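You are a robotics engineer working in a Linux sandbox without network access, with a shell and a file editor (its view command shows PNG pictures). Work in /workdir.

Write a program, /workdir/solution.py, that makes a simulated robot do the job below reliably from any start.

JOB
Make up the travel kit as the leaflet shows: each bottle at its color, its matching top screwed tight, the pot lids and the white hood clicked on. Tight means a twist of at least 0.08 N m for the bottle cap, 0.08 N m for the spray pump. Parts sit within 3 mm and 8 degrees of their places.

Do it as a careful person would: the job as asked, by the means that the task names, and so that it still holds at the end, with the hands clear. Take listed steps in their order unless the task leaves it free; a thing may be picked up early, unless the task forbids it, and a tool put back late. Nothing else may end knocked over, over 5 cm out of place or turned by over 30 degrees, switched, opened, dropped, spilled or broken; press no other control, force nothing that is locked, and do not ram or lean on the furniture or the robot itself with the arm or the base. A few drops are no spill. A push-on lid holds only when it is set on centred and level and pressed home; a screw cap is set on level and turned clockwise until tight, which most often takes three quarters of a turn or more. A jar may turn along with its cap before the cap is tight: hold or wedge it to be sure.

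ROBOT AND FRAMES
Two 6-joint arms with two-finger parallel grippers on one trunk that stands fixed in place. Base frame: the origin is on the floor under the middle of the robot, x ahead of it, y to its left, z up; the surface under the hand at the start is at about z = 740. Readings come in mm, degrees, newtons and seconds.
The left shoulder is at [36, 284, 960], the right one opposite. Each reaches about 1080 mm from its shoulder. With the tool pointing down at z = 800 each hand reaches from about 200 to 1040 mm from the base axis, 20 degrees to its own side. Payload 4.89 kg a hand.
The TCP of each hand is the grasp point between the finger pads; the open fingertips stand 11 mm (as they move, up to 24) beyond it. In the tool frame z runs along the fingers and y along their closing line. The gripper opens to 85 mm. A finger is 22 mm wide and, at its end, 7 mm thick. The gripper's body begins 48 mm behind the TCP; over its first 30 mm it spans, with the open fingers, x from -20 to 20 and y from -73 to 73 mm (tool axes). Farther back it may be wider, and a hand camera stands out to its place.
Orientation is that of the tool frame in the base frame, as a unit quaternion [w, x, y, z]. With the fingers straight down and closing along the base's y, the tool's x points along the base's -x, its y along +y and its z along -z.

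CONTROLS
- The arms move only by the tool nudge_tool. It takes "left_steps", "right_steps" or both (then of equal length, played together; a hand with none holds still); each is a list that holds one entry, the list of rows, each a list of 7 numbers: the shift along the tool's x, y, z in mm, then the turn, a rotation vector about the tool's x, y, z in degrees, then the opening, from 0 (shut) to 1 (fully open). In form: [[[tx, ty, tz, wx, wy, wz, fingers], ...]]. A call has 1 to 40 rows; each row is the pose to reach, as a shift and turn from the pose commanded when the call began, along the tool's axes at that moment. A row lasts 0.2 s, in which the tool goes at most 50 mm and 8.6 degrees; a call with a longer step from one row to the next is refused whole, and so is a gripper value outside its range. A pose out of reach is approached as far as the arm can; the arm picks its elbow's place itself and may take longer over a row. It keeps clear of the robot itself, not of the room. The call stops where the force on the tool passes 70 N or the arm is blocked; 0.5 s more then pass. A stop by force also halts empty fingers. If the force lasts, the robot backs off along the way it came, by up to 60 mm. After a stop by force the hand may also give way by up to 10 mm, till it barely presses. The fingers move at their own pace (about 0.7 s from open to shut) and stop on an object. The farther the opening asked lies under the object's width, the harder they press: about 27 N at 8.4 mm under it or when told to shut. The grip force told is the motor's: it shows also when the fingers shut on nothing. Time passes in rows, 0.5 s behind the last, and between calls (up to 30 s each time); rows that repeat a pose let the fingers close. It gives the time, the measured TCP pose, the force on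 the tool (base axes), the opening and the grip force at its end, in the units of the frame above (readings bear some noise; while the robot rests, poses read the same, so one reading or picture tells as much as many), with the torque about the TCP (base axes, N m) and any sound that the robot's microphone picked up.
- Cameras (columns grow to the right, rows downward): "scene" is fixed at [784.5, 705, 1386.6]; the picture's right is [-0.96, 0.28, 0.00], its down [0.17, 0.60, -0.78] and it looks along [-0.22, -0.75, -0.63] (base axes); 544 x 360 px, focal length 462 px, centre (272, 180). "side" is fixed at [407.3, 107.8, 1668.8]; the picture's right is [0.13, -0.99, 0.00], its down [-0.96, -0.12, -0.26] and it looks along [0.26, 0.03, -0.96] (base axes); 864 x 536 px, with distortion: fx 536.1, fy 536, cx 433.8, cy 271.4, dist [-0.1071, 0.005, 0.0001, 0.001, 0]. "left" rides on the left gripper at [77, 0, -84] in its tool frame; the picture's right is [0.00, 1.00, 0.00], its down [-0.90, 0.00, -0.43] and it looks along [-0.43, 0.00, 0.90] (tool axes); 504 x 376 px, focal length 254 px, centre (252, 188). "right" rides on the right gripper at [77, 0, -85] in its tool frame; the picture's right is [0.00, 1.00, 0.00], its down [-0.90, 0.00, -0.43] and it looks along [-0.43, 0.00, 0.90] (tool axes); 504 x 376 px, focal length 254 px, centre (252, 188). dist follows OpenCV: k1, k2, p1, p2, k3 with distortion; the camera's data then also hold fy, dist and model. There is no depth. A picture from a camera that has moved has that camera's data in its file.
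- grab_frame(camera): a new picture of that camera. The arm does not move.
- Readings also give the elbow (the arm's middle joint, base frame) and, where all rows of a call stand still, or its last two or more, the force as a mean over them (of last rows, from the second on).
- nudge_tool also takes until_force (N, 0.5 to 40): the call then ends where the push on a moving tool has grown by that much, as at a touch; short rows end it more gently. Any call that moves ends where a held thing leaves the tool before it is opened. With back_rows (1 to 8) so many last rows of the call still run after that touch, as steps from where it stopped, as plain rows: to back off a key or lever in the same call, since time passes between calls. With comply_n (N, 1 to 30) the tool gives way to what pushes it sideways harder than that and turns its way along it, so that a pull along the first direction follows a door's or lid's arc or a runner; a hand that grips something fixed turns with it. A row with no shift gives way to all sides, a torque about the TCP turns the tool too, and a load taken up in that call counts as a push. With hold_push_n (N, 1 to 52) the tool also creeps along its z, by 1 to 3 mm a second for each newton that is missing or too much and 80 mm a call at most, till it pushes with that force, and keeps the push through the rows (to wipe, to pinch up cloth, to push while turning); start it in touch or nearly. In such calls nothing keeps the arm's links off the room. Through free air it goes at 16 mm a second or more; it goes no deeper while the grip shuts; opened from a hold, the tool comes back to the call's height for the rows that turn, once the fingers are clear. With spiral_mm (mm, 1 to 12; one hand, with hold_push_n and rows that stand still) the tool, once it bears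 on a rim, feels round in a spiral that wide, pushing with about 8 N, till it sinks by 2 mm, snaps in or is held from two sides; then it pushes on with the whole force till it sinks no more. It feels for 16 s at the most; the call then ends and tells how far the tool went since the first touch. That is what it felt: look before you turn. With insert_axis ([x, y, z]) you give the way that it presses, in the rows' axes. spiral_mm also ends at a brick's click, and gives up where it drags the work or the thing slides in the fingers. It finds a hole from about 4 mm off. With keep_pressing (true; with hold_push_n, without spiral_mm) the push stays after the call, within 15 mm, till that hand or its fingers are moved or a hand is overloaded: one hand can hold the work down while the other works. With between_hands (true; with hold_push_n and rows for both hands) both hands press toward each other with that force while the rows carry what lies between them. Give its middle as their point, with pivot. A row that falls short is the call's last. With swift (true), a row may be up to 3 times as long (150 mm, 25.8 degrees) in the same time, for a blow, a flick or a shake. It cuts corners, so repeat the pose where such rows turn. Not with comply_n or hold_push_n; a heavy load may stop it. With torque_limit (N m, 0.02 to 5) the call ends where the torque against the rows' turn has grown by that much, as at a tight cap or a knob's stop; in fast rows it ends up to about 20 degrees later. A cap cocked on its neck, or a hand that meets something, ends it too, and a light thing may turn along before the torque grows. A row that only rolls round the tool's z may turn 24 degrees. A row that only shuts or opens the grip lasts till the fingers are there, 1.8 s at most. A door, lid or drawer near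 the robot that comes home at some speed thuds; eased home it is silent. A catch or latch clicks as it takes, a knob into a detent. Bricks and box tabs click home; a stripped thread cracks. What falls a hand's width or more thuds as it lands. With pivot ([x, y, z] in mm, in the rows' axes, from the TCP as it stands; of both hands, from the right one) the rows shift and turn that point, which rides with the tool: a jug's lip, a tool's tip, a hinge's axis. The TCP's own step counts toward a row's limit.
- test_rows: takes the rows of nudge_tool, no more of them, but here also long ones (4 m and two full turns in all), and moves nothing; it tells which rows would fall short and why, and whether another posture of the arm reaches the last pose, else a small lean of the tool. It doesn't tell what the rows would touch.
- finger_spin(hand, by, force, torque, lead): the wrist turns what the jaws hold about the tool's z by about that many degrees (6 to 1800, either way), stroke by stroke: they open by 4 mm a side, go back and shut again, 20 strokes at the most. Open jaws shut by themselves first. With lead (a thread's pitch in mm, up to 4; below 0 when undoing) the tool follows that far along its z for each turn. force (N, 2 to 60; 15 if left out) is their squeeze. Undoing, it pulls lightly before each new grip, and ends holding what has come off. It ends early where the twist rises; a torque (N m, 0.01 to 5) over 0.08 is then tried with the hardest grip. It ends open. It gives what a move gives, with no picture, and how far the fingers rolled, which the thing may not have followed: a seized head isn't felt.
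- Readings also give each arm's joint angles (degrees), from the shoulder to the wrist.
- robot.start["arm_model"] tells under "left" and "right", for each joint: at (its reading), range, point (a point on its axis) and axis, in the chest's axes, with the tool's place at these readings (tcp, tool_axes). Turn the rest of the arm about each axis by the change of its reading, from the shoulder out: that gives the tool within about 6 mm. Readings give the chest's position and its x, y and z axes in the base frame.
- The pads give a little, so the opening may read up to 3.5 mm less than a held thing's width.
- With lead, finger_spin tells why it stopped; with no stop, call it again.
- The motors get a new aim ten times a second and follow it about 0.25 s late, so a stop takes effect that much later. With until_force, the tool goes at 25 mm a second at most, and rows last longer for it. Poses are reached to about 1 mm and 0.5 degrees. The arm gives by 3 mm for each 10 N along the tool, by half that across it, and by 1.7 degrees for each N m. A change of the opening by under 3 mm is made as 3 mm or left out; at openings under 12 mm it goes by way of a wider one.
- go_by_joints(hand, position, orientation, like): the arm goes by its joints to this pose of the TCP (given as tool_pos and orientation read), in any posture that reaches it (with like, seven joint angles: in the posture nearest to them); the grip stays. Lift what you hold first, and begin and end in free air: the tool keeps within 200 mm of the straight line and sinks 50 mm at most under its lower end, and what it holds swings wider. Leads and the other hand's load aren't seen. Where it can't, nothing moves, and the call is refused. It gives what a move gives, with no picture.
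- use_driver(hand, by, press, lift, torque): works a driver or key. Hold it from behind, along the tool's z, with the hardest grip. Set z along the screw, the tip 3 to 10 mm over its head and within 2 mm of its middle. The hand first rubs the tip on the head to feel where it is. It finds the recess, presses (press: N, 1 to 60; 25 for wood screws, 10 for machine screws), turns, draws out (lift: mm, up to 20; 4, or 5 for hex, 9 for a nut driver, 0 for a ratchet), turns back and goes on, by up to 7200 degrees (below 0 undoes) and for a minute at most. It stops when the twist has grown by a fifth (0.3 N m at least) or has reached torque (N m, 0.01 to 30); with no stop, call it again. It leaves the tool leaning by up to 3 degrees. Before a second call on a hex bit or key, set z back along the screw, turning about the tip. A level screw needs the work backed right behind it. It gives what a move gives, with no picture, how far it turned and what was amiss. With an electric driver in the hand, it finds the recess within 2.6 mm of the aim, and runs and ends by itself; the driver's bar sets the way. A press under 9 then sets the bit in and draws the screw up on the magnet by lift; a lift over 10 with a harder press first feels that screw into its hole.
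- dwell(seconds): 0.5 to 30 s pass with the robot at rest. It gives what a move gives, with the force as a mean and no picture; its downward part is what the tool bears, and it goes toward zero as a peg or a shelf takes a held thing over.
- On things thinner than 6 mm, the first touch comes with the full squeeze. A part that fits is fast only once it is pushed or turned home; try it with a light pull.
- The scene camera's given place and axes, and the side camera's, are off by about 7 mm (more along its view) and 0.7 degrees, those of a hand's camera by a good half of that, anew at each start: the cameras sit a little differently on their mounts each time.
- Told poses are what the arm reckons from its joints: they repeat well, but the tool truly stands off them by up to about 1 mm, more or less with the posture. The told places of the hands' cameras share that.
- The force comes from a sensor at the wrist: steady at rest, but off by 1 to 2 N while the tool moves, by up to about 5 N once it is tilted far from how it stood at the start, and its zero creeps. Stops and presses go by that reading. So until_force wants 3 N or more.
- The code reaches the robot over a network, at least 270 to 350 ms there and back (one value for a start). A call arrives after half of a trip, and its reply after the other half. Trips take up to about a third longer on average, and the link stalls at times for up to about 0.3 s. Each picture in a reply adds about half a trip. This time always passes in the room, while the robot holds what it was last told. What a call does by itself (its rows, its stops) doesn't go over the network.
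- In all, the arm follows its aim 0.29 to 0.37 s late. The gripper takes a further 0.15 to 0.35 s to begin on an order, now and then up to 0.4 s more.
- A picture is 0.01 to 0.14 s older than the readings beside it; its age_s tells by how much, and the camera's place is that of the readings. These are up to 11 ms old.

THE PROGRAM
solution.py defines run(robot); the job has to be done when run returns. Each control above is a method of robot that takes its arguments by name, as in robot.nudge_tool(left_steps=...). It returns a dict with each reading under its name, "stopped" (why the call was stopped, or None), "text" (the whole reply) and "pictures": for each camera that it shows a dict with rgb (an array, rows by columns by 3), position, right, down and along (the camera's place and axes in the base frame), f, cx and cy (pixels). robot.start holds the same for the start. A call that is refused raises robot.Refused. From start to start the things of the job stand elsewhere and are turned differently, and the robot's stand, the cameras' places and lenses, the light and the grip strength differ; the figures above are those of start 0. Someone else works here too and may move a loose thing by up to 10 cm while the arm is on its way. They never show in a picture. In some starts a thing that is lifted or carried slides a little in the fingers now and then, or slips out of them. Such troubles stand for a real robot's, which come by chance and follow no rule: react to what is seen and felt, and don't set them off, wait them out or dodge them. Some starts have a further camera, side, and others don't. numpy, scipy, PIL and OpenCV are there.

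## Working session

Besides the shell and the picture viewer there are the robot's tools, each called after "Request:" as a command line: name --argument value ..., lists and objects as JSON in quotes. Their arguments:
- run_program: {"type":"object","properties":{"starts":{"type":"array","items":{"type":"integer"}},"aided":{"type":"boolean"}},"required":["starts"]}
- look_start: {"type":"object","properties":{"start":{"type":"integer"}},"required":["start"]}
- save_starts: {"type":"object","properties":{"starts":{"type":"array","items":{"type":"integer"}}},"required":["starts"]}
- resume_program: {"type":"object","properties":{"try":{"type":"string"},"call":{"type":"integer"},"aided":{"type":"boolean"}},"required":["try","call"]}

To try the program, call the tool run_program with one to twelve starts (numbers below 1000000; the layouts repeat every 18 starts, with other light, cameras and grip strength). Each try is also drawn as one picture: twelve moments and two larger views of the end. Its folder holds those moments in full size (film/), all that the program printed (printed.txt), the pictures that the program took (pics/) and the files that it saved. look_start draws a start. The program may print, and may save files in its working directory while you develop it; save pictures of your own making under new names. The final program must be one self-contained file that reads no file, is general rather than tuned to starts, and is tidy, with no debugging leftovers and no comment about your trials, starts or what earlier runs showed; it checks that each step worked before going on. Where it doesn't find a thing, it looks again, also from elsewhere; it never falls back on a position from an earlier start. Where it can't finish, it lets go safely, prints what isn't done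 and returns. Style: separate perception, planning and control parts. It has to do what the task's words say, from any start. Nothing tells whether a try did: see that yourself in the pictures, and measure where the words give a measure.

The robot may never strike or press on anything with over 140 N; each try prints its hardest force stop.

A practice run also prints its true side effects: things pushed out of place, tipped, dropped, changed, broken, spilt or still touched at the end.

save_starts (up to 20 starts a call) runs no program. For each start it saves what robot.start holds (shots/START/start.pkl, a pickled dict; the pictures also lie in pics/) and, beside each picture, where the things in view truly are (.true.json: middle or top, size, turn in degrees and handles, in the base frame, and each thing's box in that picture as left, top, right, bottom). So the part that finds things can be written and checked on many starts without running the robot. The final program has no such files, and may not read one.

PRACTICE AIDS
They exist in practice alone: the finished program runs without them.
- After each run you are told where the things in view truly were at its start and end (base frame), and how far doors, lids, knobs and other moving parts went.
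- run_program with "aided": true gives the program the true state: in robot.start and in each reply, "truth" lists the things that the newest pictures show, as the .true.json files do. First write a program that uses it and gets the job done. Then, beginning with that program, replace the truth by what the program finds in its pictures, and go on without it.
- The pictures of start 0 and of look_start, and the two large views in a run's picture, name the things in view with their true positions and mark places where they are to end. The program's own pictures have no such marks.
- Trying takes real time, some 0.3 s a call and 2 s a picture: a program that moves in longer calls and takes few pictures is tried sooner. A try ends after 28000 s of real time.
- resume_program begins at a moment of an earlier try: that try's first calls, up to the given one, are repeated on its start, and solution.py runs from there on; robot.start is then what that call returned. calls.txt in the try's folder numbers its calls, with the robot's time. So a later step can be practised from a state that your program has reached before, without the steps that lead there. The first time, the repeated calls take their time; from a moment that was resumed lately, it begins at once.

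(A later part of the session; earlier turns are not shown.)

```bash
cd /workdir; cat src/c1_perception.py src/c2_search.py
```

```text
# ======================================================================================
# Perception: pictures, and fitting shapes to their edges
# ======================================================================================


@dataclass
class Calibration:
    """How a camera truly sits relative to its told place, and how it shows the caddy's grey."""
    correction: np.ndarray = field(default_factory=lambda: np.eye(4))
    grey: tuple = (54, 52, 49)


def ramp(values, zero, one):
    return np.clip((values - zero) / (one - zero), 0, 1)


class View:
    """One picture with its camera."""

    OPPONENTS = np.array([[0.3, 0.45, 0.25], [0.9, -0.9, 0], [0.45, 0.45, -0.9]], np.float32)

    # Hue, its tolerance, and the saturations at which a pixel begins to count and counts fully.
    HUES = {"pink": (342, 16, 0.15, 0.35), "yellow": (44, 11, 0.35, 0.58),
            "teal": (174, 26, 0.15, 0.38), "blue": (216, 20, 0.2, 0.35),
            "orange": (21, 12, 0.4, 0.55), "red": (8, 11, 0.4, 0.55)}

    def __init__(self, picture, calibration=None, tool=None, gap=None):
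        self.rgb = cv2.GaussianBlur(np.asarray(picture["rgb"], np.float32), (0, 0), 0.7)
        axes = np.column_stack([picture["right"], picture["down"], picture["along"]])
        self.told = make_pose(Rotation.from_matrix(axes).as_matrix(), picture["position"])
        self.focal = picture["f"]
        self.centre = np.array([picture["cx"], picture["cy"]]) - 0.5
        self.radial = picture.get("dist", (0, 0))[:2]
        self.calibration, self.tool, self.gap = calibration or Calibration(), tool, gap
        self.colour_maps = {}

    @property
    def pose(self):
        return self.told @ self.calibration.correction

    def to_camera(self, points):
        return (points - self.pose[:3, 3]) @ self.pose[:3, :3]

    def project(self, points):
        local = self.to_camera(points)
        flat = np.clip(local[..., :2] / np.maximum(local[..., 2:], 1), -4, 4)
        if self.radial[0]:
            r2 = np.minimum(np.sum(flat ** 2, axis=-1, keepdims=True), 2)
            flat = flat * (1 + self.radial[0] * r2 + self.radial[1] * r2 ** 2)
        return flat * self.focal + self.centre

    @cached_property
    def clear(self):
        """The pixels that are not behind the fingers or on the picture's border."""
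        hidden = np.zeros(self.rgb.shape[:2], np.uint8)
        if self.tool is not None:
            for (outline, half), side in itertools.product(finger_prisms(self.gap), (1, -1)):
                corners = np.array([(x, side * y, z) for y, z in outline for x in (-half, half)])
                pixels = self.project(transform(self.tool, corners)).astype(np.int32)
                cv2.fillConvexPoly(hidden, cv2.convexHull(pixels), 1)
            hidden[-25:] = 1
        hidden[[0, -1]] = hidden[:, [0, -1]] = 1
        return cv2.dilate(hidden, np.ones((5, 5), np.uint8)) == 0

    def cells(self, pixels):
        height, width = self.rgb.shape[:2]
        cells = (pixels + 0.5).astype(int)
        return np.clip(cells[..., 1], 0, height - 1), np.clip(cells[..., 0], 0, width - 1)

    def shows(self, points):
        return self.clear[self.cells(self.project(points))]

    def colour(self, name):
        """How much each pixel looks like the named colour, from 0 to 1."""
        if name not in self.colour_maps:
            balanced = self.rgb / np.float32(self.calibration.grey)
            hue, saturation, value = cv2.split(cv2.cvtColor(balanced, cv2.COLOR_RGB2HSV))
            if name == "dark":
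                likeness = ramp(value, 2.0, 1.4) * ramp(saturation, 0.45, 0.3)
            elif name == "white":
                warmth = (balanced[..., 0] - balanced[..., 2]) / (value + 0.1)
                likeness = (ramp(saturation, 0.34, 0.26) * ramp(value, 0.7, 1.1)
                            * ramp(warmth, -0.025, 0.005))
            else:
                middle, tolerance, low, high = self.HUES[name]
                likeness = (ramp(np.abs(wrapped(hue - middle)), tolerance, tolerance / 2)
                            * ramp(saturation, low, high) * ramp(value, 0.3, 0.55))
            self.colour_maps[name] = likeness.astype(np.float32)
        return self.colour_maps[name]

    def likeness(self, pixels, names):
        """How much each pixel looks like the colour named for it."""
        cells = self.cells(pixels)
        return sum(self.colour(name)[cells] * (names == name) for name in set(names))

    @cached_property
    def gradients(self):
        """Slopes of brightness and colour along columns and rows, in units of a faint edge."""
        planes = self.rgb @ self.OPPONENTS.T
        slopes = [cv2.Sobel(planes, cv2.CV_32F, dx, 1 - dx) / 8 for dx in (1, 0)]
        grain = np.median(np.hypot(length(slopes[0]), length(slopes[1])))
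        faint = max(2 * grain, 0.02 * np.percentile(planes[..., 0], 70))
        return [slope / faint for slope in slopes]

    @cached_property
    def edge_maps(self):
        """For eight directions: how distinct an edge with that normal is close to each pixel."""
        gx, gy = self.gradients
        angles = np.arange(8) * np.pi / 8
        sizes = [length(gx * np.float32(np.cos(a)) + gy * np.float32(np.sin(a))) for a in angles]
        nets = (np.maximum(size - 1.2 * sizes[i - 4], 0) for i, size in enumerate(sizes))
        return np.array([cv2.dilate(net ** 2 / (net ** 2 + 3), np.ones((3, 3))) for net in nets])

    def edges_near(self, pixels, normals, reach):
        """Along each normal: the offsets at which edges cross it, and how distinct they are."""
        steps = np.arange(-np.ceil(reach) - 1, np.ceil(reach) + 2)
        tangents = normals[:, ::-1] * (-1, 1)
        across = along = 0
        for side in (-1.0, 0.0, 1.0):
            spots = (pixels + side * tangents)[:, None] + steps[:, None] * normals[:, None]
            gx, gy = (cv2.remap(slope, spots.astype(np.float32), None, cv2.INTER_CUBIC)
                      for slope in self.gradients)
            across += (gx * normals[:, None, :1] + gy * normals[:, None, 1:]) / 3
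            along += (gx * tangents[:, None, :1] + gy * tangents[:, None, 1:]) / 3
        size = length(across)
        before, here, after = size[:, :-2], size[:, 1:-1], size[:, 2:]
        peak = (here >= before) & (here > after)
        offsets = steps[1:-1] + peak * (before - after) / (2 * (before + after - 2 * here) - 1e-9)
        net = np.maximum(here - 1.2 * length(along)[:, 1:-1], 0)
        return offsets, peak * net ** 2 / (net ** 2 + 1.5)


def in_sight(points, eye, bodies):
    """Which points the eye sees past these bodies."""
    free = np.ones(len(points), bool)
    rays = unit(eye - points)
    for body in bodies:
        depth = np.sum((body.centre - points) * rays, axis=1)
        miss = length(points + depth[:, None] * rays - body.centre)
        near = np.flatnonzero(free & (miss < body.shape.radius) & (depth > -body.shape.radius))
        if len(near):
            first = np.maximum(depth[near] - body.shape.radius, 1.2)
            runs = first[:, None] + np.linspace(0, 2 * body.shape.radius, 32)
            spots = points[near, None] + runs[..., None] * rays[near, None]
            free[near] = ~body.shape.contains(transform(inverse(body.pose), spots), 0.6).any(1)
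    return free


def facing_edges(body, eye):
    """The body's edges as they show from eye: points, directions and weights."""
    points, directions, normals_a, normals_b, weights = body.shape.edges
    rays = transform(inverse(body.pose), eye) - points
    front_a, front_b = np.sum(normals_a * rays, 1) > 0, np.sum(normals_b * rays, 1) > 0
    weights = np.where(front_a != front_b, 1.0, weights * front_a)
    keep = weights > 0
    return transform(body.pose, points[keep]), directions[keep] @ body.pose[:3, :3].T, weights[keep]


class Trace:
    """A body's visible edge points in one view, with the picture's edges found near them."""

    def __init__(self, body, view, others, reach):
        points, directions, weights = facing_edges(body, view.pose[:3, 3])
        keep = view.shows(points)
        keep[keep] = in_sight(points[keep], view.pose[:3, 3], [body, *others])
        self.share = weights[keep].sum() / weights.sum()
        points, directions = points[keep], directions[keep]
        self.view, self.points = view, transform(inverse(body.pose), points)
        self.scale = view.focal / length(body.centre - view.pose[:3, 3])
        self.reach = max(reach * self.scale, 1.5)
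        self.pixels = view.project(points)
        run = view.project(points + directions) - self.pixels
        self.normals = unit(run)[:, ::-1] * (-1, 1)
        self.weights = weights[keep] * np.minimum(length(run), 1)
        if len(points):
            self.offsets, self.strengths = view.edges_near(self.pixels, self.normals, self.reach)

    def match(self, pose, width):
        """How far each point is from its likeliest edge, and how much that is trusted."""
        now = np.sum((self.view.project(transform(pose, self.points)) - self.pixels)
                     * self.normals, axis=1)
        misses = self.offsets - now[:, None]
        odds = self.strengths * np.exp(-0.5 * (misses / width) ** 2)
        total = odds.sum(axis=1)
        miss = np.sum(odds ** 2 * misses, axis=1) / (np.sum(odds ** 2, axis=1) + 1e-12)
        return miss, self.weights * total / (total + 0.3)

    def slopes(self, pose, pivot):
        """How the points move along their normals with a twist of the body, and of the camera."""
        points = transform(pose, self.points)
        local = self.view.to_camera(points)
        pull = np.c_[self.normals, -np.sum(self.normals * local[:, :2], 1) / local[:, 2]]
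        pull *= self.view.focal / local[:, 2:]
        world = pull @ self.view.pose[:3, :3].T
        return (np.c_[world, np.radians(np.cross(points - pivot, world))],
                -np.c_[pull, np.radians(np.cross(local, pull))])

    def agreement(self):
        """The share of the edge points that lie on an edge of the picture."""
        width = max(1.0, 0.7 * self.scale)
        hits = np.max(self.strengths * np.exp(-0.5 * (self.offsets / width) ** 2), axis=1)
        return hits @ self.weights / self.weights.sum()


def trace_all(body, views, others, reach):
    traces = (Trace(body, view, others, reach) for view in views)
    return [trace for trace in traces if trace.share > 0.2]


def fit_pose(body, views, spread, others=(), axes=np.eye(3), reaches=(5, 3, 1.5), camera=None):
    """A copy of the body, moved onto the edges of the views.

    spread tells how far it may shift along and turn about the axes. With a calibration given as
    camera, that camera's place on its hand is corrected along with the pose.
    """
    fitted = Body(body.shape, body.pose, body.kind)
    basis = np.kron(np.eye(2), axes)
    prior = 1 / np.r_[spread, (4, 4, 4, 0.4, 0.4, 0.4) if camera else ()] ** 2
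    moved = np.zeros(len(prior))
    for reach in reaches:
        traces = trace_all(fitted, views, others, reach)
        for narrowing in (0.6, 0.45, 0.35):
            normal, pull = np.diag(prior), -prior * moved
            for trace in traces:
                miss, trust = trace.match(fitted.pose, max(narrowing * trace.reach, 0.7))
                of_body, of_camera = trace.slopes(fitted.pose, fitted.centre)
                slopes = np.c_[of_body @ basis, of_camera][:, :len(prior)]
                normal += slopes.T @ (slopes * trust[:, None])
                pull += slopes.T @ (miss * trust)
            step = np.linalg.solve(normal, pull)
            moved += step
            twist = basis @ step[:6]
            fitted.pose = shift(twist[:3]) @ turned_about(fitted.pose, fitted.centre, twist[3:])
            if camera:
                camera.correction = camera.correction @ shift(step[6:9]) @ turn(step[9:])
    return fitted


def facing_paint(body, view, others):
    """The body's coloured points that the view's camera faces and sees, and their colours."""
    points, normals, names = body.shape.paint
    points, eye = transform(body.pose, points), view.pose[:3, 3]
    keep = np.sum(normals @ body.pose[:3, :3].T * unit(eye - points), axis=1) > 0.3
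    keep[keep] = in_sight(points[keep], eye, [body, *others])
    return points[keep], names[keep]


@dataclass
class Verdict:
    """How well a body agrees with some views."""
    edges: float = 0.0
    colour: float = 0.0
    seen: float = 0.0
    evidence: float = -np.inf

    @property
    def score(self):
        return self.edges * ramp(self.colour, 0.2, 0.7)


def judge(body, views, others=()):
    traces = trace_all(body, views, others, 1.5)
    if not traces:
        return Verdict()
    agreement = np.array([trace.agreement() for trace in traces])
    shares = np.array([trace.share for trace in traces])
    likeness = [[0.0]]
    for trace in traces:
        points, names = facing_paint(body, trace.view, others)
        shown = trace.view.shows(points)
        if shown.any():
            likeness.append(trace.view.likeness(trace.view.project(points[shown]), names[shown]))
    return Verdict(agreement @ shares / shares.sum(), np.concatenate(likeness).mean(), shares.sum(),
                   (agreement - 0.35) @ [trace.weights.sum() for trace in traces])


# ======================================================================================
# Perception: finding things
# ======================================================================================

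TABLE_GUESS = 740.0
WORK_AREA = ((-370, 245), (-225, 100))
CONVINCING, PLAUSIBLE = 0.55, 0.36
ON_TABLE = (4, 4, 0.05, 0.05, 0.05, 6)
SEATED = (2, 2, 0.05, 0.05, 0.05, 1)
GRIPPED = (0.1, 3, 0.05, 0.05, 0.05, 0.05)
ANYHOW = (6, 6, 6, 12, 12, 12)


def spot_caddy(view):
    """The place where a view shows three rims of the right colours in a row: score and body."""
    step = 3.0
    x, y = np.meshgrid(np.arange(200, 1200, step), np.arange(-700, 700, step))
    plane = np.stack([x, y, np.full(x.shape, TABLE_GUESS + CADDY_TOP)], axis=-1)
    pixels = view.project(plane).astype(np.float32)

    def seen_from_above(colour, inner, outer):
        radius = step * np.hypot(*np.mgrid[-10:11, -10:11])
        ring = np.float32((radius >= inner) & (radius <= outer))
        flat = cv2.remap(view.colour(colour) * view.clear, pixels, None, cv2.INTER_LINEAR)
        return cv2.filter2D(flat, -1, ring / ring.sum())

    hollow = seen_from_above("dark", 0, 12) ** 2
    rims = {colour: np.sqrt(np.maximum(seen_from_above(colour, 17, 27) * hollow, 0))
            for colour in BOTTLE_POCKETS}
    best = (0.0, None)
    for yaw in range(0, 360, 3):
        scores = 1.0
        for colour, pocket in BOTTLE_POCKETS.items():
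            dx, dy = transform(turn(Z, yaw), np.array(pocket))[:2] / step
            scores = scores * cv2.warpAffine(rims[colour], np.array([[1, 0, -dx], [0, 1, -dy]]),
                                             x.shape[::-1])
        if scores.max() > best[0]:
            place = plane.reshape(-1, 3)[scores.argmax()] - Z * CADDY_TOP
            best = (scores.max(), Body(CADDY, shift(place) @ turn(Z, yaw)))
    return best


def find_caddy(views):
    """The caddy as the clearest of these views shows it, or None."""
    found = []
    for view in views:
        score, caddy = spot_caddy(view)
        if score > 0.002:
            caddy = fit_pose(caddy, [view], (8, 8, 0.1, 0.01, 0.01, 4), reaches=(8, 5, 3))
            verdict = judge(caddy, [view])
            if verdict.score > PLAUSIBLE and verdict.seen > 0.5:
                found.append((verdict.score * verdict.seen, caddy))
    return max(found, key=lambda pair: pair[0])[1] if found else None


def caddy_grey(caddy, views):
    """The colour in which these views show the caddy's grey top."""
    samples = []
    for view in views:
        points, names = facing_paint(caddy, view, ())
        points = points[(names == "dark") & view.shows(points)]
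        samples.append(view.rgb[view.cells(view.project(points))])
    return tuple(np.median(np.vstack(samples), axis=0))


def resting_orientations(shape, tilt):
    if tilt in (0, 180):
        yaws = [0] if shape.is_round else range(0, 90, 15)
    else:
        yaws = range(0, 360, 15)
    return [turn(Z, yaw) @ turn(X, tilt) for yaw in yaws]


def support_height(caddy, points):
    """The height of what lies under these points: the caddy's top, or else the table."""
    local = transform(inverse(caddy.pose), points) * (1, 1, 0) + Z
    return caddy.pose[2, 3] + CADDY_TOP * CADDY.contains(local)


def coarse_scores(body, offsets, views):
    """How well the body, shifted by each offset, agrees with the views in outline and colour."""
    totals = np.full((5, len(offsets)), 1e-6)
    for view in views:
        if not view.shows(body.centre + offsets).any():
            continue
        points, directions, weights = facing_edges(body, view.pose[:3, 3])
        keep = np.arange(len(points)) % (len(points) // 70 + 1) == 0
        keep[keep] = in_sight(points[keep], view.pose[:3, 3], [body])
        points, directions, weights = points[keep], directions[keep], weights[keep]
        run = view.project(points + directions) - view.project(points)
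        bins = np.rint(azimuth(run) / 22.5 + 4).astype(int) % 8
        cells = view.cells(view.project(points + offsets[:, None]))
        shown = view.clear[cells] * weights / weights.sum()
        totals[0] += np.sum(view.edge_maps[(bins, *cells)] * shown, axis=1)
        totals[1] += shown.sum(axis=1)
        points, names = facing_paint(body, view, ())
        points, names = points[::len(points) // 30 + 1], names[::len(points) // 30 + 1]
        pixels = view.project(points + offsets[:, None])
        shown = view.clear[view.cells(pixels)]
        totals[2] += np.sum(view.likeness(pixels, names) * shown, axis=1)
        totals[3] += shown.sum(axis=1)
    return totals[0] / (totals[1] + 0.3) * ramp(totals[2] / (totals[3] + 1), 0.1, 0.8)


def scan(shape, tilt, caddy, views, others, count):
    """The most promising poses of a shape that rests at this tilt somewhere in the work area."""
    grid = np.array(list(itertools.product(*(np.arange(a, b, 3.0) for a, b in WORK_AREA), [0])))
    spots = transform(caddy.pose, grid)
    colour, anchor = shape.anchor
    spots[:, 2] = (support_height(caddy, spots)
                   - transform(turn(X, tilt), shape.corners - anchor)[:, 2].min())
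    votes = np.full((2, len(spots)), 1e-6)
    for view in views:
        cells = view.cells(view.project(spots))
        votes += view.clear[cells] * np.array([cv2.blur(view.colour(colour), (11, 11))[cells],
                                               np.ones(len(spots))])
    keep = (votes[0] > 0.3 * votes[1]) & (votes[1] > 0.5)
    for other in others:
        keep[keep] = ~other.shape.contains(transform(inverse(other.pose), spots[keep]), -3)
    spots, tiles = spots[keep], (grid[keep, :2] // 48) @ (1, 100)
    found = []
    for tile in np.unique(tiles):
        near = spots[tiles == tile]
        for orientation in resting_orientations(shape, tilt):
            body = Body(shape, shift(near.mean(0)) @ orientation @ shift(-anchor))
            scores = coarse_scores(body, near - near.mean(0), views)
            found.append((scores.max(), shift(near[scores.argmax()] - near.mean(0)) @ body.pose))
    poses = []
    for _, pose in sorted(found, key=lambda pair: -pair[0]):
        if len(poses) < count and not any(
                length(transform(pose, anchor) - transform(other, anchor)) < 8
                and length(rotation_vector(pose @ inverse(other))) < 25 for other in poses):
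            poses.append(pose)
    return poses


def overlaps(body, others):
    points, _, names = body.shape.paint
    points = transform(body.pose, points[names == body.shape.anchor[0]])
    return any(other.shape.contains(transform(inverse(other.pose), points), 2).mean() > 0.12
               for other in others if other.shape is not CADDY)


def find(shape, tilts, caddy, views, others, guesses=()):
    """The body of this shape that the views show best apart from others, or None.

    guesses are poses to try first. The shape is then searched for as resting at each tilt, and
    at last as leaning on something.
    """
    obstacles, tried = [caddy, *others], list(guesses)

    def fits(poses, spread, reaches=(5, 3, 1.5)):
        bodies = (fit_pose(Body(shape, pose), views, spread, obstacles, reaches=reaches)
                  for pose in poses)
        judged = [(judge(body, views, obstacles), body) for body in bodies]
        return [(verdict, body) for verdict, body in judged
                if verdict.score > PLAUSIBLE and verdict.seen > 0.7 and not overlaps(body, others)]

    def convinced():
        return any(verdict.score > CONVINCING for verdict, _ in candidates)

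    candidates = fits(guesses, ON_TABLE)
    for tilt in tilts:
        if not convinced():
            poses = scan(shape, tilt, caddy, views, others, 5)
            candidates += fits(poses, ON_TABLE)
            tried += poses
    if not convinced() and tilts != (0,):
        candidates += [(replace(verdict, edges=verdict.edges - 0.08), body)
                       for verdict, body in fits(tried, ANYHOW, (9, 7, 5, 3, 1.5))]
    if not candidates:
        return None
    verdict, body = max(candidates, key=lambda pair: pair[0].score)
    ends = [(judge(body, views, obstacles), body)]
    if 180 in tilts:
        ends += fits([body.pose @ shift(2 * shape.middle) @ turn(X, 180)], ON_TABLE)
    return max(ends, key=lambda pair: pair[0].evidence)[1]


def fit_in_hand(part, view, others=()):
    """The held part as the hand's own view shows it, or None; it may have slid between the pads."""
    axes = view.tool[:3, :3]
    best = (Verdict(), None)
    for slide in [(0, 0, 0)] + [(x, 0, z) for z in (0, 7, 14, -7) for x in (0, -7, 7) if x or z]:
        moved = Body(part.shape, shift(axes @ slide) @ part.pose, part.kind)
        fitted = fit_pose(moved, [view], (3, 0.1, 3, 0.1, 3, 0.1), others, axes)
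        verdict = judge(fitted, [view], others)
        if verdict.score > best[0].score:
            best = (verdict, fitted)
        if verdict.score > CONVINCING:
            break
    return best[1] if best[0].score > PLAUSIBLE else None
```

```bash
cd /workdir; cat src/d_planning.py src/e_control.py
```

```text
# ======================================================================================
# Planning
# ======================================================================================

TALLEST_PART = 95.0


class Setback(Exception):
    """An attempt did not work out; the message says what was seen or felt."""


class Relief:
    """The heights of what stands on the table, widened by several margins.

    It is drawn in the caddy's frame. The leaflets lean back behind the caddy, and the next work
    place begins beyond the scrap tray; both are kept clear of as a whole.
    """

    MARGINS, TABLE = (1.5, 4, 8, 16), 2.0
    ORIGIN, SIZE = np.array([-520, -420]), (1000, 900)
    LEAFLET_FOOT, LEAFLET_SLOPE, LEAFLET_TOP, WALL = 98, 1.96, 270, 330
    NEIGHBOUR, NEIGHBOUR_TOP = -375, 190

    def __init__(self, frame, bodies=(), floor=0.0):
        self.to_map = inverse(frame)
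        self.floor = floor
        x, y = np.arange(self.SIZE[0]) + self.ORIGIN[0], np.arange(self.SIZE[1]) + self.ORIGIN[1]
        self.layers = []
        for margin in self.MARGINS:
            behind = np.clip((y + margin - self.LEAFLET_FOOT) * self.LEAFLET_SLOPE, self.TABLE,
                             self.LEAFLET_TOP + margin) + 1000 * (y > self.WALL)
            beside = self.NEIGHBOUR_TOP * (x < self.NEIGHBOUR + margin)
            self.layers.append(np.maximum.outer(beside, behind).astype(np.float32))
        for body in [Body(FENCE, frame), *bodies]:
            self._draw(body)

    def _cells(self, points):
        cells = np.rint(points[..., :2] - self.ORIGIN).astype(int)
        return np.clip(cells, 0, np.subtract(self.SIZE, 1))

    def _draw(self, body):
        points = transform(self.to_map @ body.pose, body.shape.dense_skin)
        cells = self._cells(points)
        low = np.maximum(cells.min(0) - 18, 0)
        high = np.minimum(cells.max(0) + 19, self.SIZE)
        patch = np.full(high - low, -99, np.float32)
        np.maximum.at(patch, tuple((cells - low).T), points[:, 2])
        for margin, layer in zip(self.MARGINS, self.layers):
            disc = cv2.getStructuringElement(cv2.MORPH_ELLIPSE, (2 * int(margin + 0.5) + 1,) * 2)
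            window = layer[low[0]:high[0], low[1]:high[1]]
            np.maximum(window, cv2.dilate(patch, disc) + 0.6 * margin, out=window)

    def overlap(self, points, level=-1):
        """How far each set of points would have to rise to be clear by that level's margin."""
        return self._overlaps(points, [level])[0]

    def crowding(self, points):
        """How close each set of points comes to things; infinite where it would touch them."""
        touch, *nearness = self._overlaps(points, range(len(self.MARGINS)))
        return np.where(touch > 0, np.inf, np.array([4, 1.5, 0.6]) @ ramp(np.array(nearness), 0, 12))

    def _overlaps(self, points, levels):
        points = transform(self.to_map, points)
        cells = self._cells(points) @ (self.SIZE[1], 1)
        return [(np.maximum(self.layers[level].take(cells), self.floor) - points[..., 2]).max(-1)
                for level in levels]

    def room(self, spots):
        """How far the bare table reaches round each spot."""
        bare = np.uint8(self.layers[0] <= self.TABLE)
        cells = self._cells(transform(self.to_map, spots))
        return cv2.distanceTransform(bare, cv2.DIST_L2, 5)[cells[:, 0], cells[:, 1]]


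def rise_needed(model, relief, tools, carried):
    """How far each tool pose must rise for the hand, its load and the arm to pass freely."""
    return np.maximum(relief.overlap(transform(tools, carried)),
                      relief.overlap(model.link_points(tools)) + 15)


def sweep(start, goal, long_way):
    """Tool poses from start to goal, with the yaw turned the short or the long way round."""
    (lean_a, yaw_a), (lean_b, yaw_b) = lean_and_yaw(start), lean_and_yaw(goal)
    spin = wrapped(yaw_b - yaw_a)
    spin -= long_way * np.copysign(360, spin)
    way = goal[:3, 3] - start[:3, 3]
    count = int(max(length(way) / 28, np.hypot(spin, length(lean_b - lean_a)) / 7.5)) + 1
    return np.array([shift(start[:3, 3] + t * way) @ turn(lean_a + t * (lean_b - lean_a))
                     @ pointing_down(yaw_a + t * spin) for t in np.linspace(0, 1, count + 1)])


def plan_route(model, relief, start, goal, carried):
    """Poses that lead up from start, over everything in between, and to goal or above it."""
    halfway = shift(model.base + (480, 0, 60)) @ pointing_down(180)
    for stops in ([start, goal], [start, halfway, goal]):
        for ways in itertools.product((False, True), repeat=len(stops) - 1):
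            tools = np.concatenate([sweep(*leg) for leg in zip(stops, stops[1:], ways)])
            heights = tools[:, 2, 3] + rise_needed(model, relief, tools, carried)
            heights = np.maximum(heights, min(start[2, 3], goal[2, 3]))
            padded = np.pad(heights, 1, mode="edge")
            heights = np.max([padded[:-2], heights, padded[2:]], axis=0)
            heights[[0, -1]] = np.maximum(heights[[0, -1]], tools[[0, -1], 2, 3])
            hump = np.minimum(np.maximum.accumulate(heights),
                              np.maximum.accumulate(heights[::-1])[::-1])
            tools[:, 2, 3] = np.maximum(hump, tools[:, 2, 3])
            rolls = model.solve(tools)[0][:, -1]
            least = min(model.slack(start[None])[0], 0) - 5
            if model.slack(tools).min() > least and np.abs(np.diff(rolls)).max() < 60:
                return [tools[0], *tools]
    raise Setback("there is no clear way for the arm")


def plan_view(model, relief, target, distance, yaw, pitch, gap=FULL_GAP):
    """The reachable pose nearest to the wanted one that has target in the hand camera's view.

    Gives how much it differs from the wish, and the pose.
    """
    aim = transform(CAMERA_ON_TOOL, unit(np.array([0, -0.16, 1])) * distance)
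    options = list(itertools.product(range(-165, 181, 15), (-35, -22, -10, 0, 12, 25, 38)))
    tools = np.array([shift(target) @ pointing_down(yaw + a, b) @ shift(-aim) for a, b in options])
    rises = np.maximum(rise_needed(model, relief, tools, gripper_points(gap)), 0)
    tools[:, 2, 3] += rises
    costs = np.array([abs(a) / 30 + abs(b - pitch) / 15 for a, b in options]) + rises / 20
    costs[model.slack(tools) < 4] = np.inf
    return costs.min(), tools[costs.argmin()]


def plan_parking(model, relief):
    """A pose beside the robot where the hand is out of the other arm's way and view."""
    tools = np.array([shift(model.base + (ahead, 0, 190)) @ pointing_down(180)
                      for ahead in (290, 250, 330)])
    return tools[np.argmin(rise_needed(model, relief, tools, gripper_points(FULL_GAP)) > 0)]


MAX_LEAN = 56.0
LOOK_HEIGHT = 55.0
SPARE_AREA = ((-320, 185), (-170, 50))


@lru_cache(maxsize=None)
def grasps_on(shape, hold):
    """Tool poses in a part's frame that pinch the hold and nothing wider, and how poor each is."""
    tip, span = fingertip(hold.width), hold.high - hold.low
    if hold.by_ends:
        return np.array([shift(shape.middle) @ turn(X, side) @ shift(Z * (depth - tip))
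                         for side in (90, -90) for depth in (6, 0)]), np.array([1.0, 2.0] * 2)
    pitches = [pitch for pitch in range(-180, 180, 5) if pitch % 15 == 0 or 30 < pitch % 90 < 60]
    heights = np.arange(hold.low - 7.5, hold.high + 8, 2 if span < 30 else 4)
    places = np.array([shift((x, 0, z)) for x in range(-12, 13, 2) for z in heights])
    turns = np.array([pointing_down(0, pitch) @ shift(-Z * tip) for pitch in pitches])
    poses = (places[:, None] @ turns).reshape(-1, 4, 4)
    axis = np.linspace(hold.low, hold.high, 40)
    x, _, z = transform(inverse(poses), axis[:, None] * Z).T
    pinched = (np.abs(x) < 9) & (z < tip - 2) & (z > tip - 36)
    count = pinched.sum(axis=0) + 1e-6
    contact = span * count / len(axis)
    costs = (14 / contact + np.abs(np.sum(x * pinched, axis=0)) / count / 7
             + np.abs(axis @ pinched / count - shape.middle[2]) / 60
             + 0.7 * (np.abs(poses[:, 0, 2] * poses[:, 2, 2]) > 0.01))
    x, y, z = transform(inverse(poses), shape.coarse_skin).T
    too_wide = (np.abs(x) < 14) & (z < tip + 3) & (np.abs(y) > hold.width / 2 + 0.5)
    too_deep = (np.abs(x) < 23) & (z < tip - 42)
    good = (contact > 3.5) & ~np.any(too_wide | too_deep, axis=0)
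    return poses[good], costs[good]


def symmetric_poses(shape, pose):
    """The poses in which a shape fills the same space as at pose."""
    if not shape.is_round:
        return np.array([pose @ turn(Z, roll) for roll in range(0, 360, 90)])
    level = azimuth(pose[2, :3])
    return np.array([pose @ turn(Z, level + roll) for roll in range(0, 360, 15)])


def resting_places(relief, part, tilt):
    """Poses at this tilt on the freest spots of the table."""
    grid = itertools.product(*(range(low, high + 1, 10) for low, high in SPARE_AREA), [0.0])
    spots = transform(inverse(relief.to_map), np.array(list(grid)))
    room = relief.room(spots) - part.shape.radius
    merit = np.minimum(room, 45) - length(spots - part.centre) / 20
    chosen = []
    for index in np.argsort(-merit):
        if room[index] > -10 and all(length(spots[index] - other) > 45 for other in chosen):
            chosen.append(spots[index])
    leaning = turn(Y, tilt) @ shift(-part.shape.middle)
    rise = -transform(leaning, part.shape.corners)[:, 2].min()
    poses = np.array([shift(spot + Z * rise) @ turn(Z, yaw) @ leaning
                      for spot in chosen[:5] for yaw in range(0, 360, 30)]).reshape(-1, 4, 4)
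    return poses[relief.overlap(transform(poses, part.shape.coarse_skin), 1) < relief.TABLE + 1]


@dataclass
class Transfer:
    """How a part is moved: by which arm, between which poses of the part, held how."""
    cost: float
    arm: int
    part: Body
    source: np.ndarray
    target: np.ndarray
    grasp: np.ndarray
    width: float
    opening: float
    to_seat: bool = False


class GraspPlanner:
    """Chooses the arm and the grasp for one part among the other things on the table."""

    def __init__(self, models, arm_costs, frame, bodies, part):
        self.models, self.arm_costs, self.frame = models, np.array(arm_costs), frame
        self.part, self.others = part, [body for body in bodies if body is not part]
        self.relief = Relief(frame, self.others)

    def about(self, part, without=()):
        """A planner for this or another part, as if some things were not there."""
        bodies = [body for body in (self.part, *self.others) if body not in without]
        return GraspPlanner(self.models, self.arm_costs, self.frame, bodies, part)

    def _rough_costs(self, tools, width, opening):
        """The cost of each tool pose's lean; infinite where the fingers' ends have no room."""
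        lean = angle_between(tools[..., :3, 2], -Z)
        usable = (lean < MAX_LEAN) & (np.abs(tools[..., 2, 1]) < 0.45)
        ends = np.vstack([finger_ends(width), finger_ends(opening)])
        usable[usable] = self.relief.overlap(transform(tools[usable], ends), 0) <= 0
        return np.where(usable, (lean / 40) ** 2, np.inf)

    def _costs(self, tools, width, opening):
        """For each arm, how awkward each tool pose is; infinite where blocked or out of reach."""
        shape, tools = tools.shape[:-2], tools.reshape(-1, 4, 4)
        costs = np.tile(self._rough_costs(tools, width, opening), (len(self.models), 1))
        for arm_costs, model in zip(costs, self.models):
            usable = np.isfinite(arm_costs)
            slack = np.minimum(*(model.slack(raised(tools[usable], rise)) for rise in (0, 100)))
            links = self.relief.overlap(model.link_points(tools[usable]))
            arm_costs[usable] += np.where((slack > 0) & (links < -15),
                                          ramp(slack, 20, 0) + ramp(links, -50, -15), np.inf)
        usable = np.flatnonzero(np.isfinite(costs.min(axis=0)))
        for batch in np.array_split(usable, len(usable) // 200 + 1):
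            points = transform(tools[batch], gripper_points(round(opening)))
            costs[:, batch] += self.relief.crowding(points)
        return costs.reshape(len(costs), *shape)

    def _camera_costs(self, tools):
        """The camera is best on the side away from the leaflet, where it looks at the caddy."""
        return 0.5 * (1 + tools[..., :3, 0] @ self.frame[:3, 1])

    def _best_of(self, grasps, grasp_costs, width, sources, targets, target_costs):
        openings = (width + 15, width + 8)
        picks = np.concatenate([self._costs(sources[:, None] @ grasps, width, opening) + 1.2 * rank
                                for rank, opening in enumerate(openings)], axis=1)
        usable = np.isfinite(picks.min(axis=(0, 1)))
        if not usable.any():
            return None
        picks, grasps, tools = picks[..., usable], grasps[usable], targets[:, None] @ grasps[usable]
        places = self._costs(tools, width, openings[1]) + self._camera_costs(tools) + target_costs
        totals = (picks.min(axis=1) + places.min(axis=1) + self.arm_costs[:, None]
                  + grasp_costs[usable])
        arm, best = np.unravel_index(totals.argmin(), totals.shape)
        if np.isinf(totals[arm, best]):
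            return None
        rank, source = divmod(picks[arm, :, best].argmin(), len(sources))
        return Transfer(totals[arm, best], arm, self.part, sources[source],
                        targets[places[arm, :, best].argmin()], grasps[best], width, openings[rank])

    def transfer(self, targets, hold, steepest=180, target_costs=0.0):
        """The least awkward way to one of the target poses by this hold, or None.

        steepest limits the angle between the fingers and the part's axis.
        """
        sources = symmetric_poses(self.part.shape, self.part.pose)
        grasps, costs = grasps_on(self.part.shape, hold)
        bounds = np.where(angle_between(grasps[:, :3, 2], -Z) <= steepest + 1, costs, np.inf)
        for poses in (sources, targets):
            usable = np.isfinite(bounds)
            bounds[usable] += self._rough_costs(poses[:, None] @ grasps[usable], hold.width,
                                                hold.width + 8).min(axis=0, initial=np.inf)
        order = np.argsort(bounds)[:np.isfinite(bounds).sum()]
        if len(order) > 200:
            order = order[np.unique(np.geomspace(1, len(order), 260).astype(int)) - 1]
        best = None
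        for first in range(0, len(order), 12):
            batch = order[first:first + 12]
            if best and best.cost < bounds[batch[0]] + self.arm_costs[best.arm] + 2.5:
                break
            plan = self._best_of(grasps[batch], costs[batch], hold.width, sources, targets,
                                 np.reshape(target_costs, (-1, 1)))
            if plan and (not best or plan.cost < best.cost):
                best = plan
        return best

    def _ease_of_righting(self, poses):
        """How awkward it would be to take the part, lying at each pose, with leaning fingers."""
        hold = self.part.kind.holds[0]
        grasps = np.array([shift(Z * (hold.low + hold.high) / 2) @ pointing_down(0, pitch)
                           @ shift(-Z * (fingertip(hold.width) + 2)) for pitch in (-45, 45)])
        tools = np.array([symmetric_poses(self.part.shape, pose)[:, None] @ grasps for pose in poses])
        return self._costs(tools, hold.width, hold.width + 15).min(axis=(0, 2, 3))

    def to_table(self, tilt, holds, for_righting=False):
        """A transfer to a free spot of the table, where the part is to rest at this tilt."""
        targets = resting_places(self.relief, self.part, tilt)
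        costs = self._ease_of_righting(targets) if for_righting and len(targets) else 0.0
        plans = [self.transfer(targets, hold, target_costs=costs + 2 * (hold is not holds[0]))
                 for hold in holds]
        return min(filter(None, plans), key=lambda plan: plan.cost, default=None)

    def progress(self, seat):
        """A transfer to the seat, or else to the table in a posture or place nearer to that."""
        kind, tilt = self.part.kind, self.part.tilt
        seats, main = symmetric_poses(kind.shape, seat), kind.holds[0]
        plan = self.transfer(seats, main, 20 if kind.stands_firm else MAX_LEAN)
        if not plan and kind.stands_firm:
            if upright := self.to_table(0, [main]):
                return upright
            plan = self.transfer(seats, main)
        if plan:
            return replace(plan, to_seat=True)
        lying = [rest for rest in kind.tilts if 0 < rest < 180]
        if tilt > 20:
            plan = self.to_table(min(lying, key=lambda rest: abs(rest - tilt)),
                                 kind.holds if 60 < tilt < 120 else [main], True)
        return plan or self.set_aside()

    def set_aside(self):
        """A transfer to a freer spot that leaves the part's posture as it is."""
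        kind, tilt = self.part.kind, self.part.tilt
        return self.to_table(min(kind.tilts, key=lambda rest: abs(rest - tilt)), kind.holds[:1])

    def from_above(self, offset, opening, turning):
        """The arm and the tool pose that come straight down on the part, offset along its axis."""
        tools = np.array([shift(self.part.pose[:3, 3] + Z * offset) @ pointing_down(yaw)
                          for yaw in range(0, 360, 15)])
        costs = self._costs(tools, opening, opening) + self._camera_costs(tools)
        costs += self.arm_costs[:, None]
        if turning:
            costs += np.nan_to_num([np.abs(model.solve(tools)[0][:, -1]) / 100
                                    for model in self.models])
        arm, best = np.unravel_index(costs.argmin(), costs.shape)
        if np.isinf(costs[arm, best]):
            raise Setback(f"there is no room for the hand above the {self.part.kind.name}")
        return arm, tools[best]


def plan_move(planner, seat, loose):
    """The next transfer on the part's way to its seat; if it is hemmed in, one of a neighbour."""
    part = planner.part
    if plan := planner.progress(seat):
        return plan
    neighbours = sorted((other for other in loose if other is not part),
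                        key=lambda other: length(other.centre - part.centre))
    for count in (1, 2, 3):
        if planner.about(part, without=neighbours[:count]).progress(seat):
            for other in neighbours[:count][::-1]:
                if plan := planner.about(other).set_aside():
                    return plan
    raise Setback(f"the {part.kind.name} cannot be taken as it lies")

# ======================================================================================
# Control
# ======================================================================================


class Hand:
    """One arm with its gripper and camera."""

    def __init__(self, robot, side):
        self.robot, self.side = robot, side
        self.model = ArmModel(side, robot.start)
        self.calibration = Calibration()
        self.sounds = []
        self._read(robot.start)
        self.opening = min(self.gap, FULL_GAP)
        self._forget_aim()

    def _read(self, reply):
        w, x, y, z = reply[f"{self.side}_orientation"]
        self.pose = make_pose(Rotation.from_quat([x, y, z, w]).as_matrix(),
                              reply[f"{self.side}_tool_pos"])
        self.gap = reply[f"{self.side}_finger_gap"]
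        self.squeeze = reply[f"{self.side}_gripper_force"]
        self.force = np.array(reply[f"{self.side}_wrist_force"])
        self.sounds += [line for line in reply["text"].splitlines() if line.startswith("heard")]

    def _forget_aim(self):
        self.aim, self.arrivals = self.pose.copy(), 0

    def _refine_aim(self):
        """Rows count from the commanded pose, which the arrivals in free air tell on average."""
        miss = self.pose[:3, 3] - self.aim[:3, 3]
        twist = rotation_vector(self.pose @ inverse(self.aim))
        self.arrivals = 1 if length(miss) > 2.2 or length(twist) > 1.5 else self.arrivals + 1
        share = 1 / min(self.arrivals, 8)
        self.aim = shift(share * miss) @ turned_about(self.aim, self.aim[:3, 3], share * twist)

    def _call(self, control, **arguments):
        """Use one of the robot's controls; gives why it stopped, if it did."""
        try:
            reply = control(**arguments)
        except self.robot.Refused as refusal:
            raise Setback(f"the robot refused: {refusal}") from refusal
        self._read(reply)
        return reply["stopped"] or ""

    def _nudge(self, poses, **options):
        rows = []
        for pose in poses:
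            step = inverse(self.aim) @ pose
            rows.append([*step[:3, 3].tolist(), *rotation_vector(step).tolist(),
                         float(self.opening / FULL_GAP)])
        return self._call(self.robot.nudge_tool, **{f"{self.side}_steps": [rows]}, **options)

    def _send(self, poses, **options):
        stop = self._nudge(poses, **options)
        self.aim = poses[-1].copy()
        if stop and "as much as was asked" not in stop:
            self._forget_aim()
            raise Setback(stop.split(";")[0])
        return bool(stop)

    def _divide(self, poses, step):
        rows, last = [], self.aim
        for pose in poses:
            way, twist = pose[:3, 3] - last[:3, 3], rotation_vector(pose @ inverse(last))
            count = int(max(length(way) / step, length(twist) / 8.2)) + 1
            rows += [shift(t * way) @ turned_about(last, last[:3, 3], t * twist)
                     for t in np.arange(1, count + 1) / count]
            last = pose
        return rows

    def move(self, *poses, step=32):
        """Go through free air along these poses."""
        rows = self._divide([*poses, poses[-1]], step)
        for first in range(0, len(rows), 21):
            self._send(rows[first:first + 21])
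        self._refine_aim()

    def travel(self, relief, goal, load=()):
        """Go to goal, or as close above it as is free, with load as points in the tool frame."""
        carried = np.vstack([gripper_points(round(self.gap)), *load])
        route = plan_route(self.model, relief, self.aim, goal, carried)
        self.move(*route)
        if length(self.pose[:3, 3] - route[-1][:3, 3]) > 6:
            self.move(route[-1])
        if length(self.pose[:3, 3] - route[-1][:3, 3]) > 6:
            raise Setback("the arm fell short of its goal")

    def feel(self, goal, force, step):
        """Go straight toward goal until something pushes back; tells whether something did."""
        direction = unit(goal[:3, 3] - self.aim[:3, 3])
        rows = self._divide([goal], step)
        for first in range(0, len(rows), 40):
            if self._send(rows[first:first + 40], until_force=force):
                short = (self.pose[:3, 3] - self.aim[:3, 3]) @ direction
                self.aim = shift(short * direction) @ self.aim
                return True
        return False

    def seek(self, force, radius):
        """Bear down on a rim and feel round in a spiral until the held part sinks in."""
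        self._nudge([self.aim] * 3, hold_push_n=force, spiral_mm=radius,
                    insert_axis=(-self.aim[2, :3]).tolist())
        self._forget_aim()

    def set_opening(self, opening):
        self.opening = opening
        self._send([self.aim])

    def look(self):
        picture = self.robot.grab_frame(camera=self.side)["pictures"][self.side]
        return View(picture, self.calibration, self.pose, self.gap)

    def hoist(self, height):
        self.move(raised(self.aim, height))

    def grip(self, width):
        """Shut the fingers; tells whether they stopped on something of this width."""
        self.set_opening(0.0)
        return -4.0 < self.gap - width < 2.5

    def twist(self, angle, torque, lead):
        """Turn what is between the fingers; tells whether the twist rose to the torque."""
        stop = self._call(self.robot.finger_spin, hand=self.side, by=angle, force=20, torque=torque,
                          lead=lead)
        self._forget_aim()
        self.opening = self.gap
        return "torque asked" in stop
```

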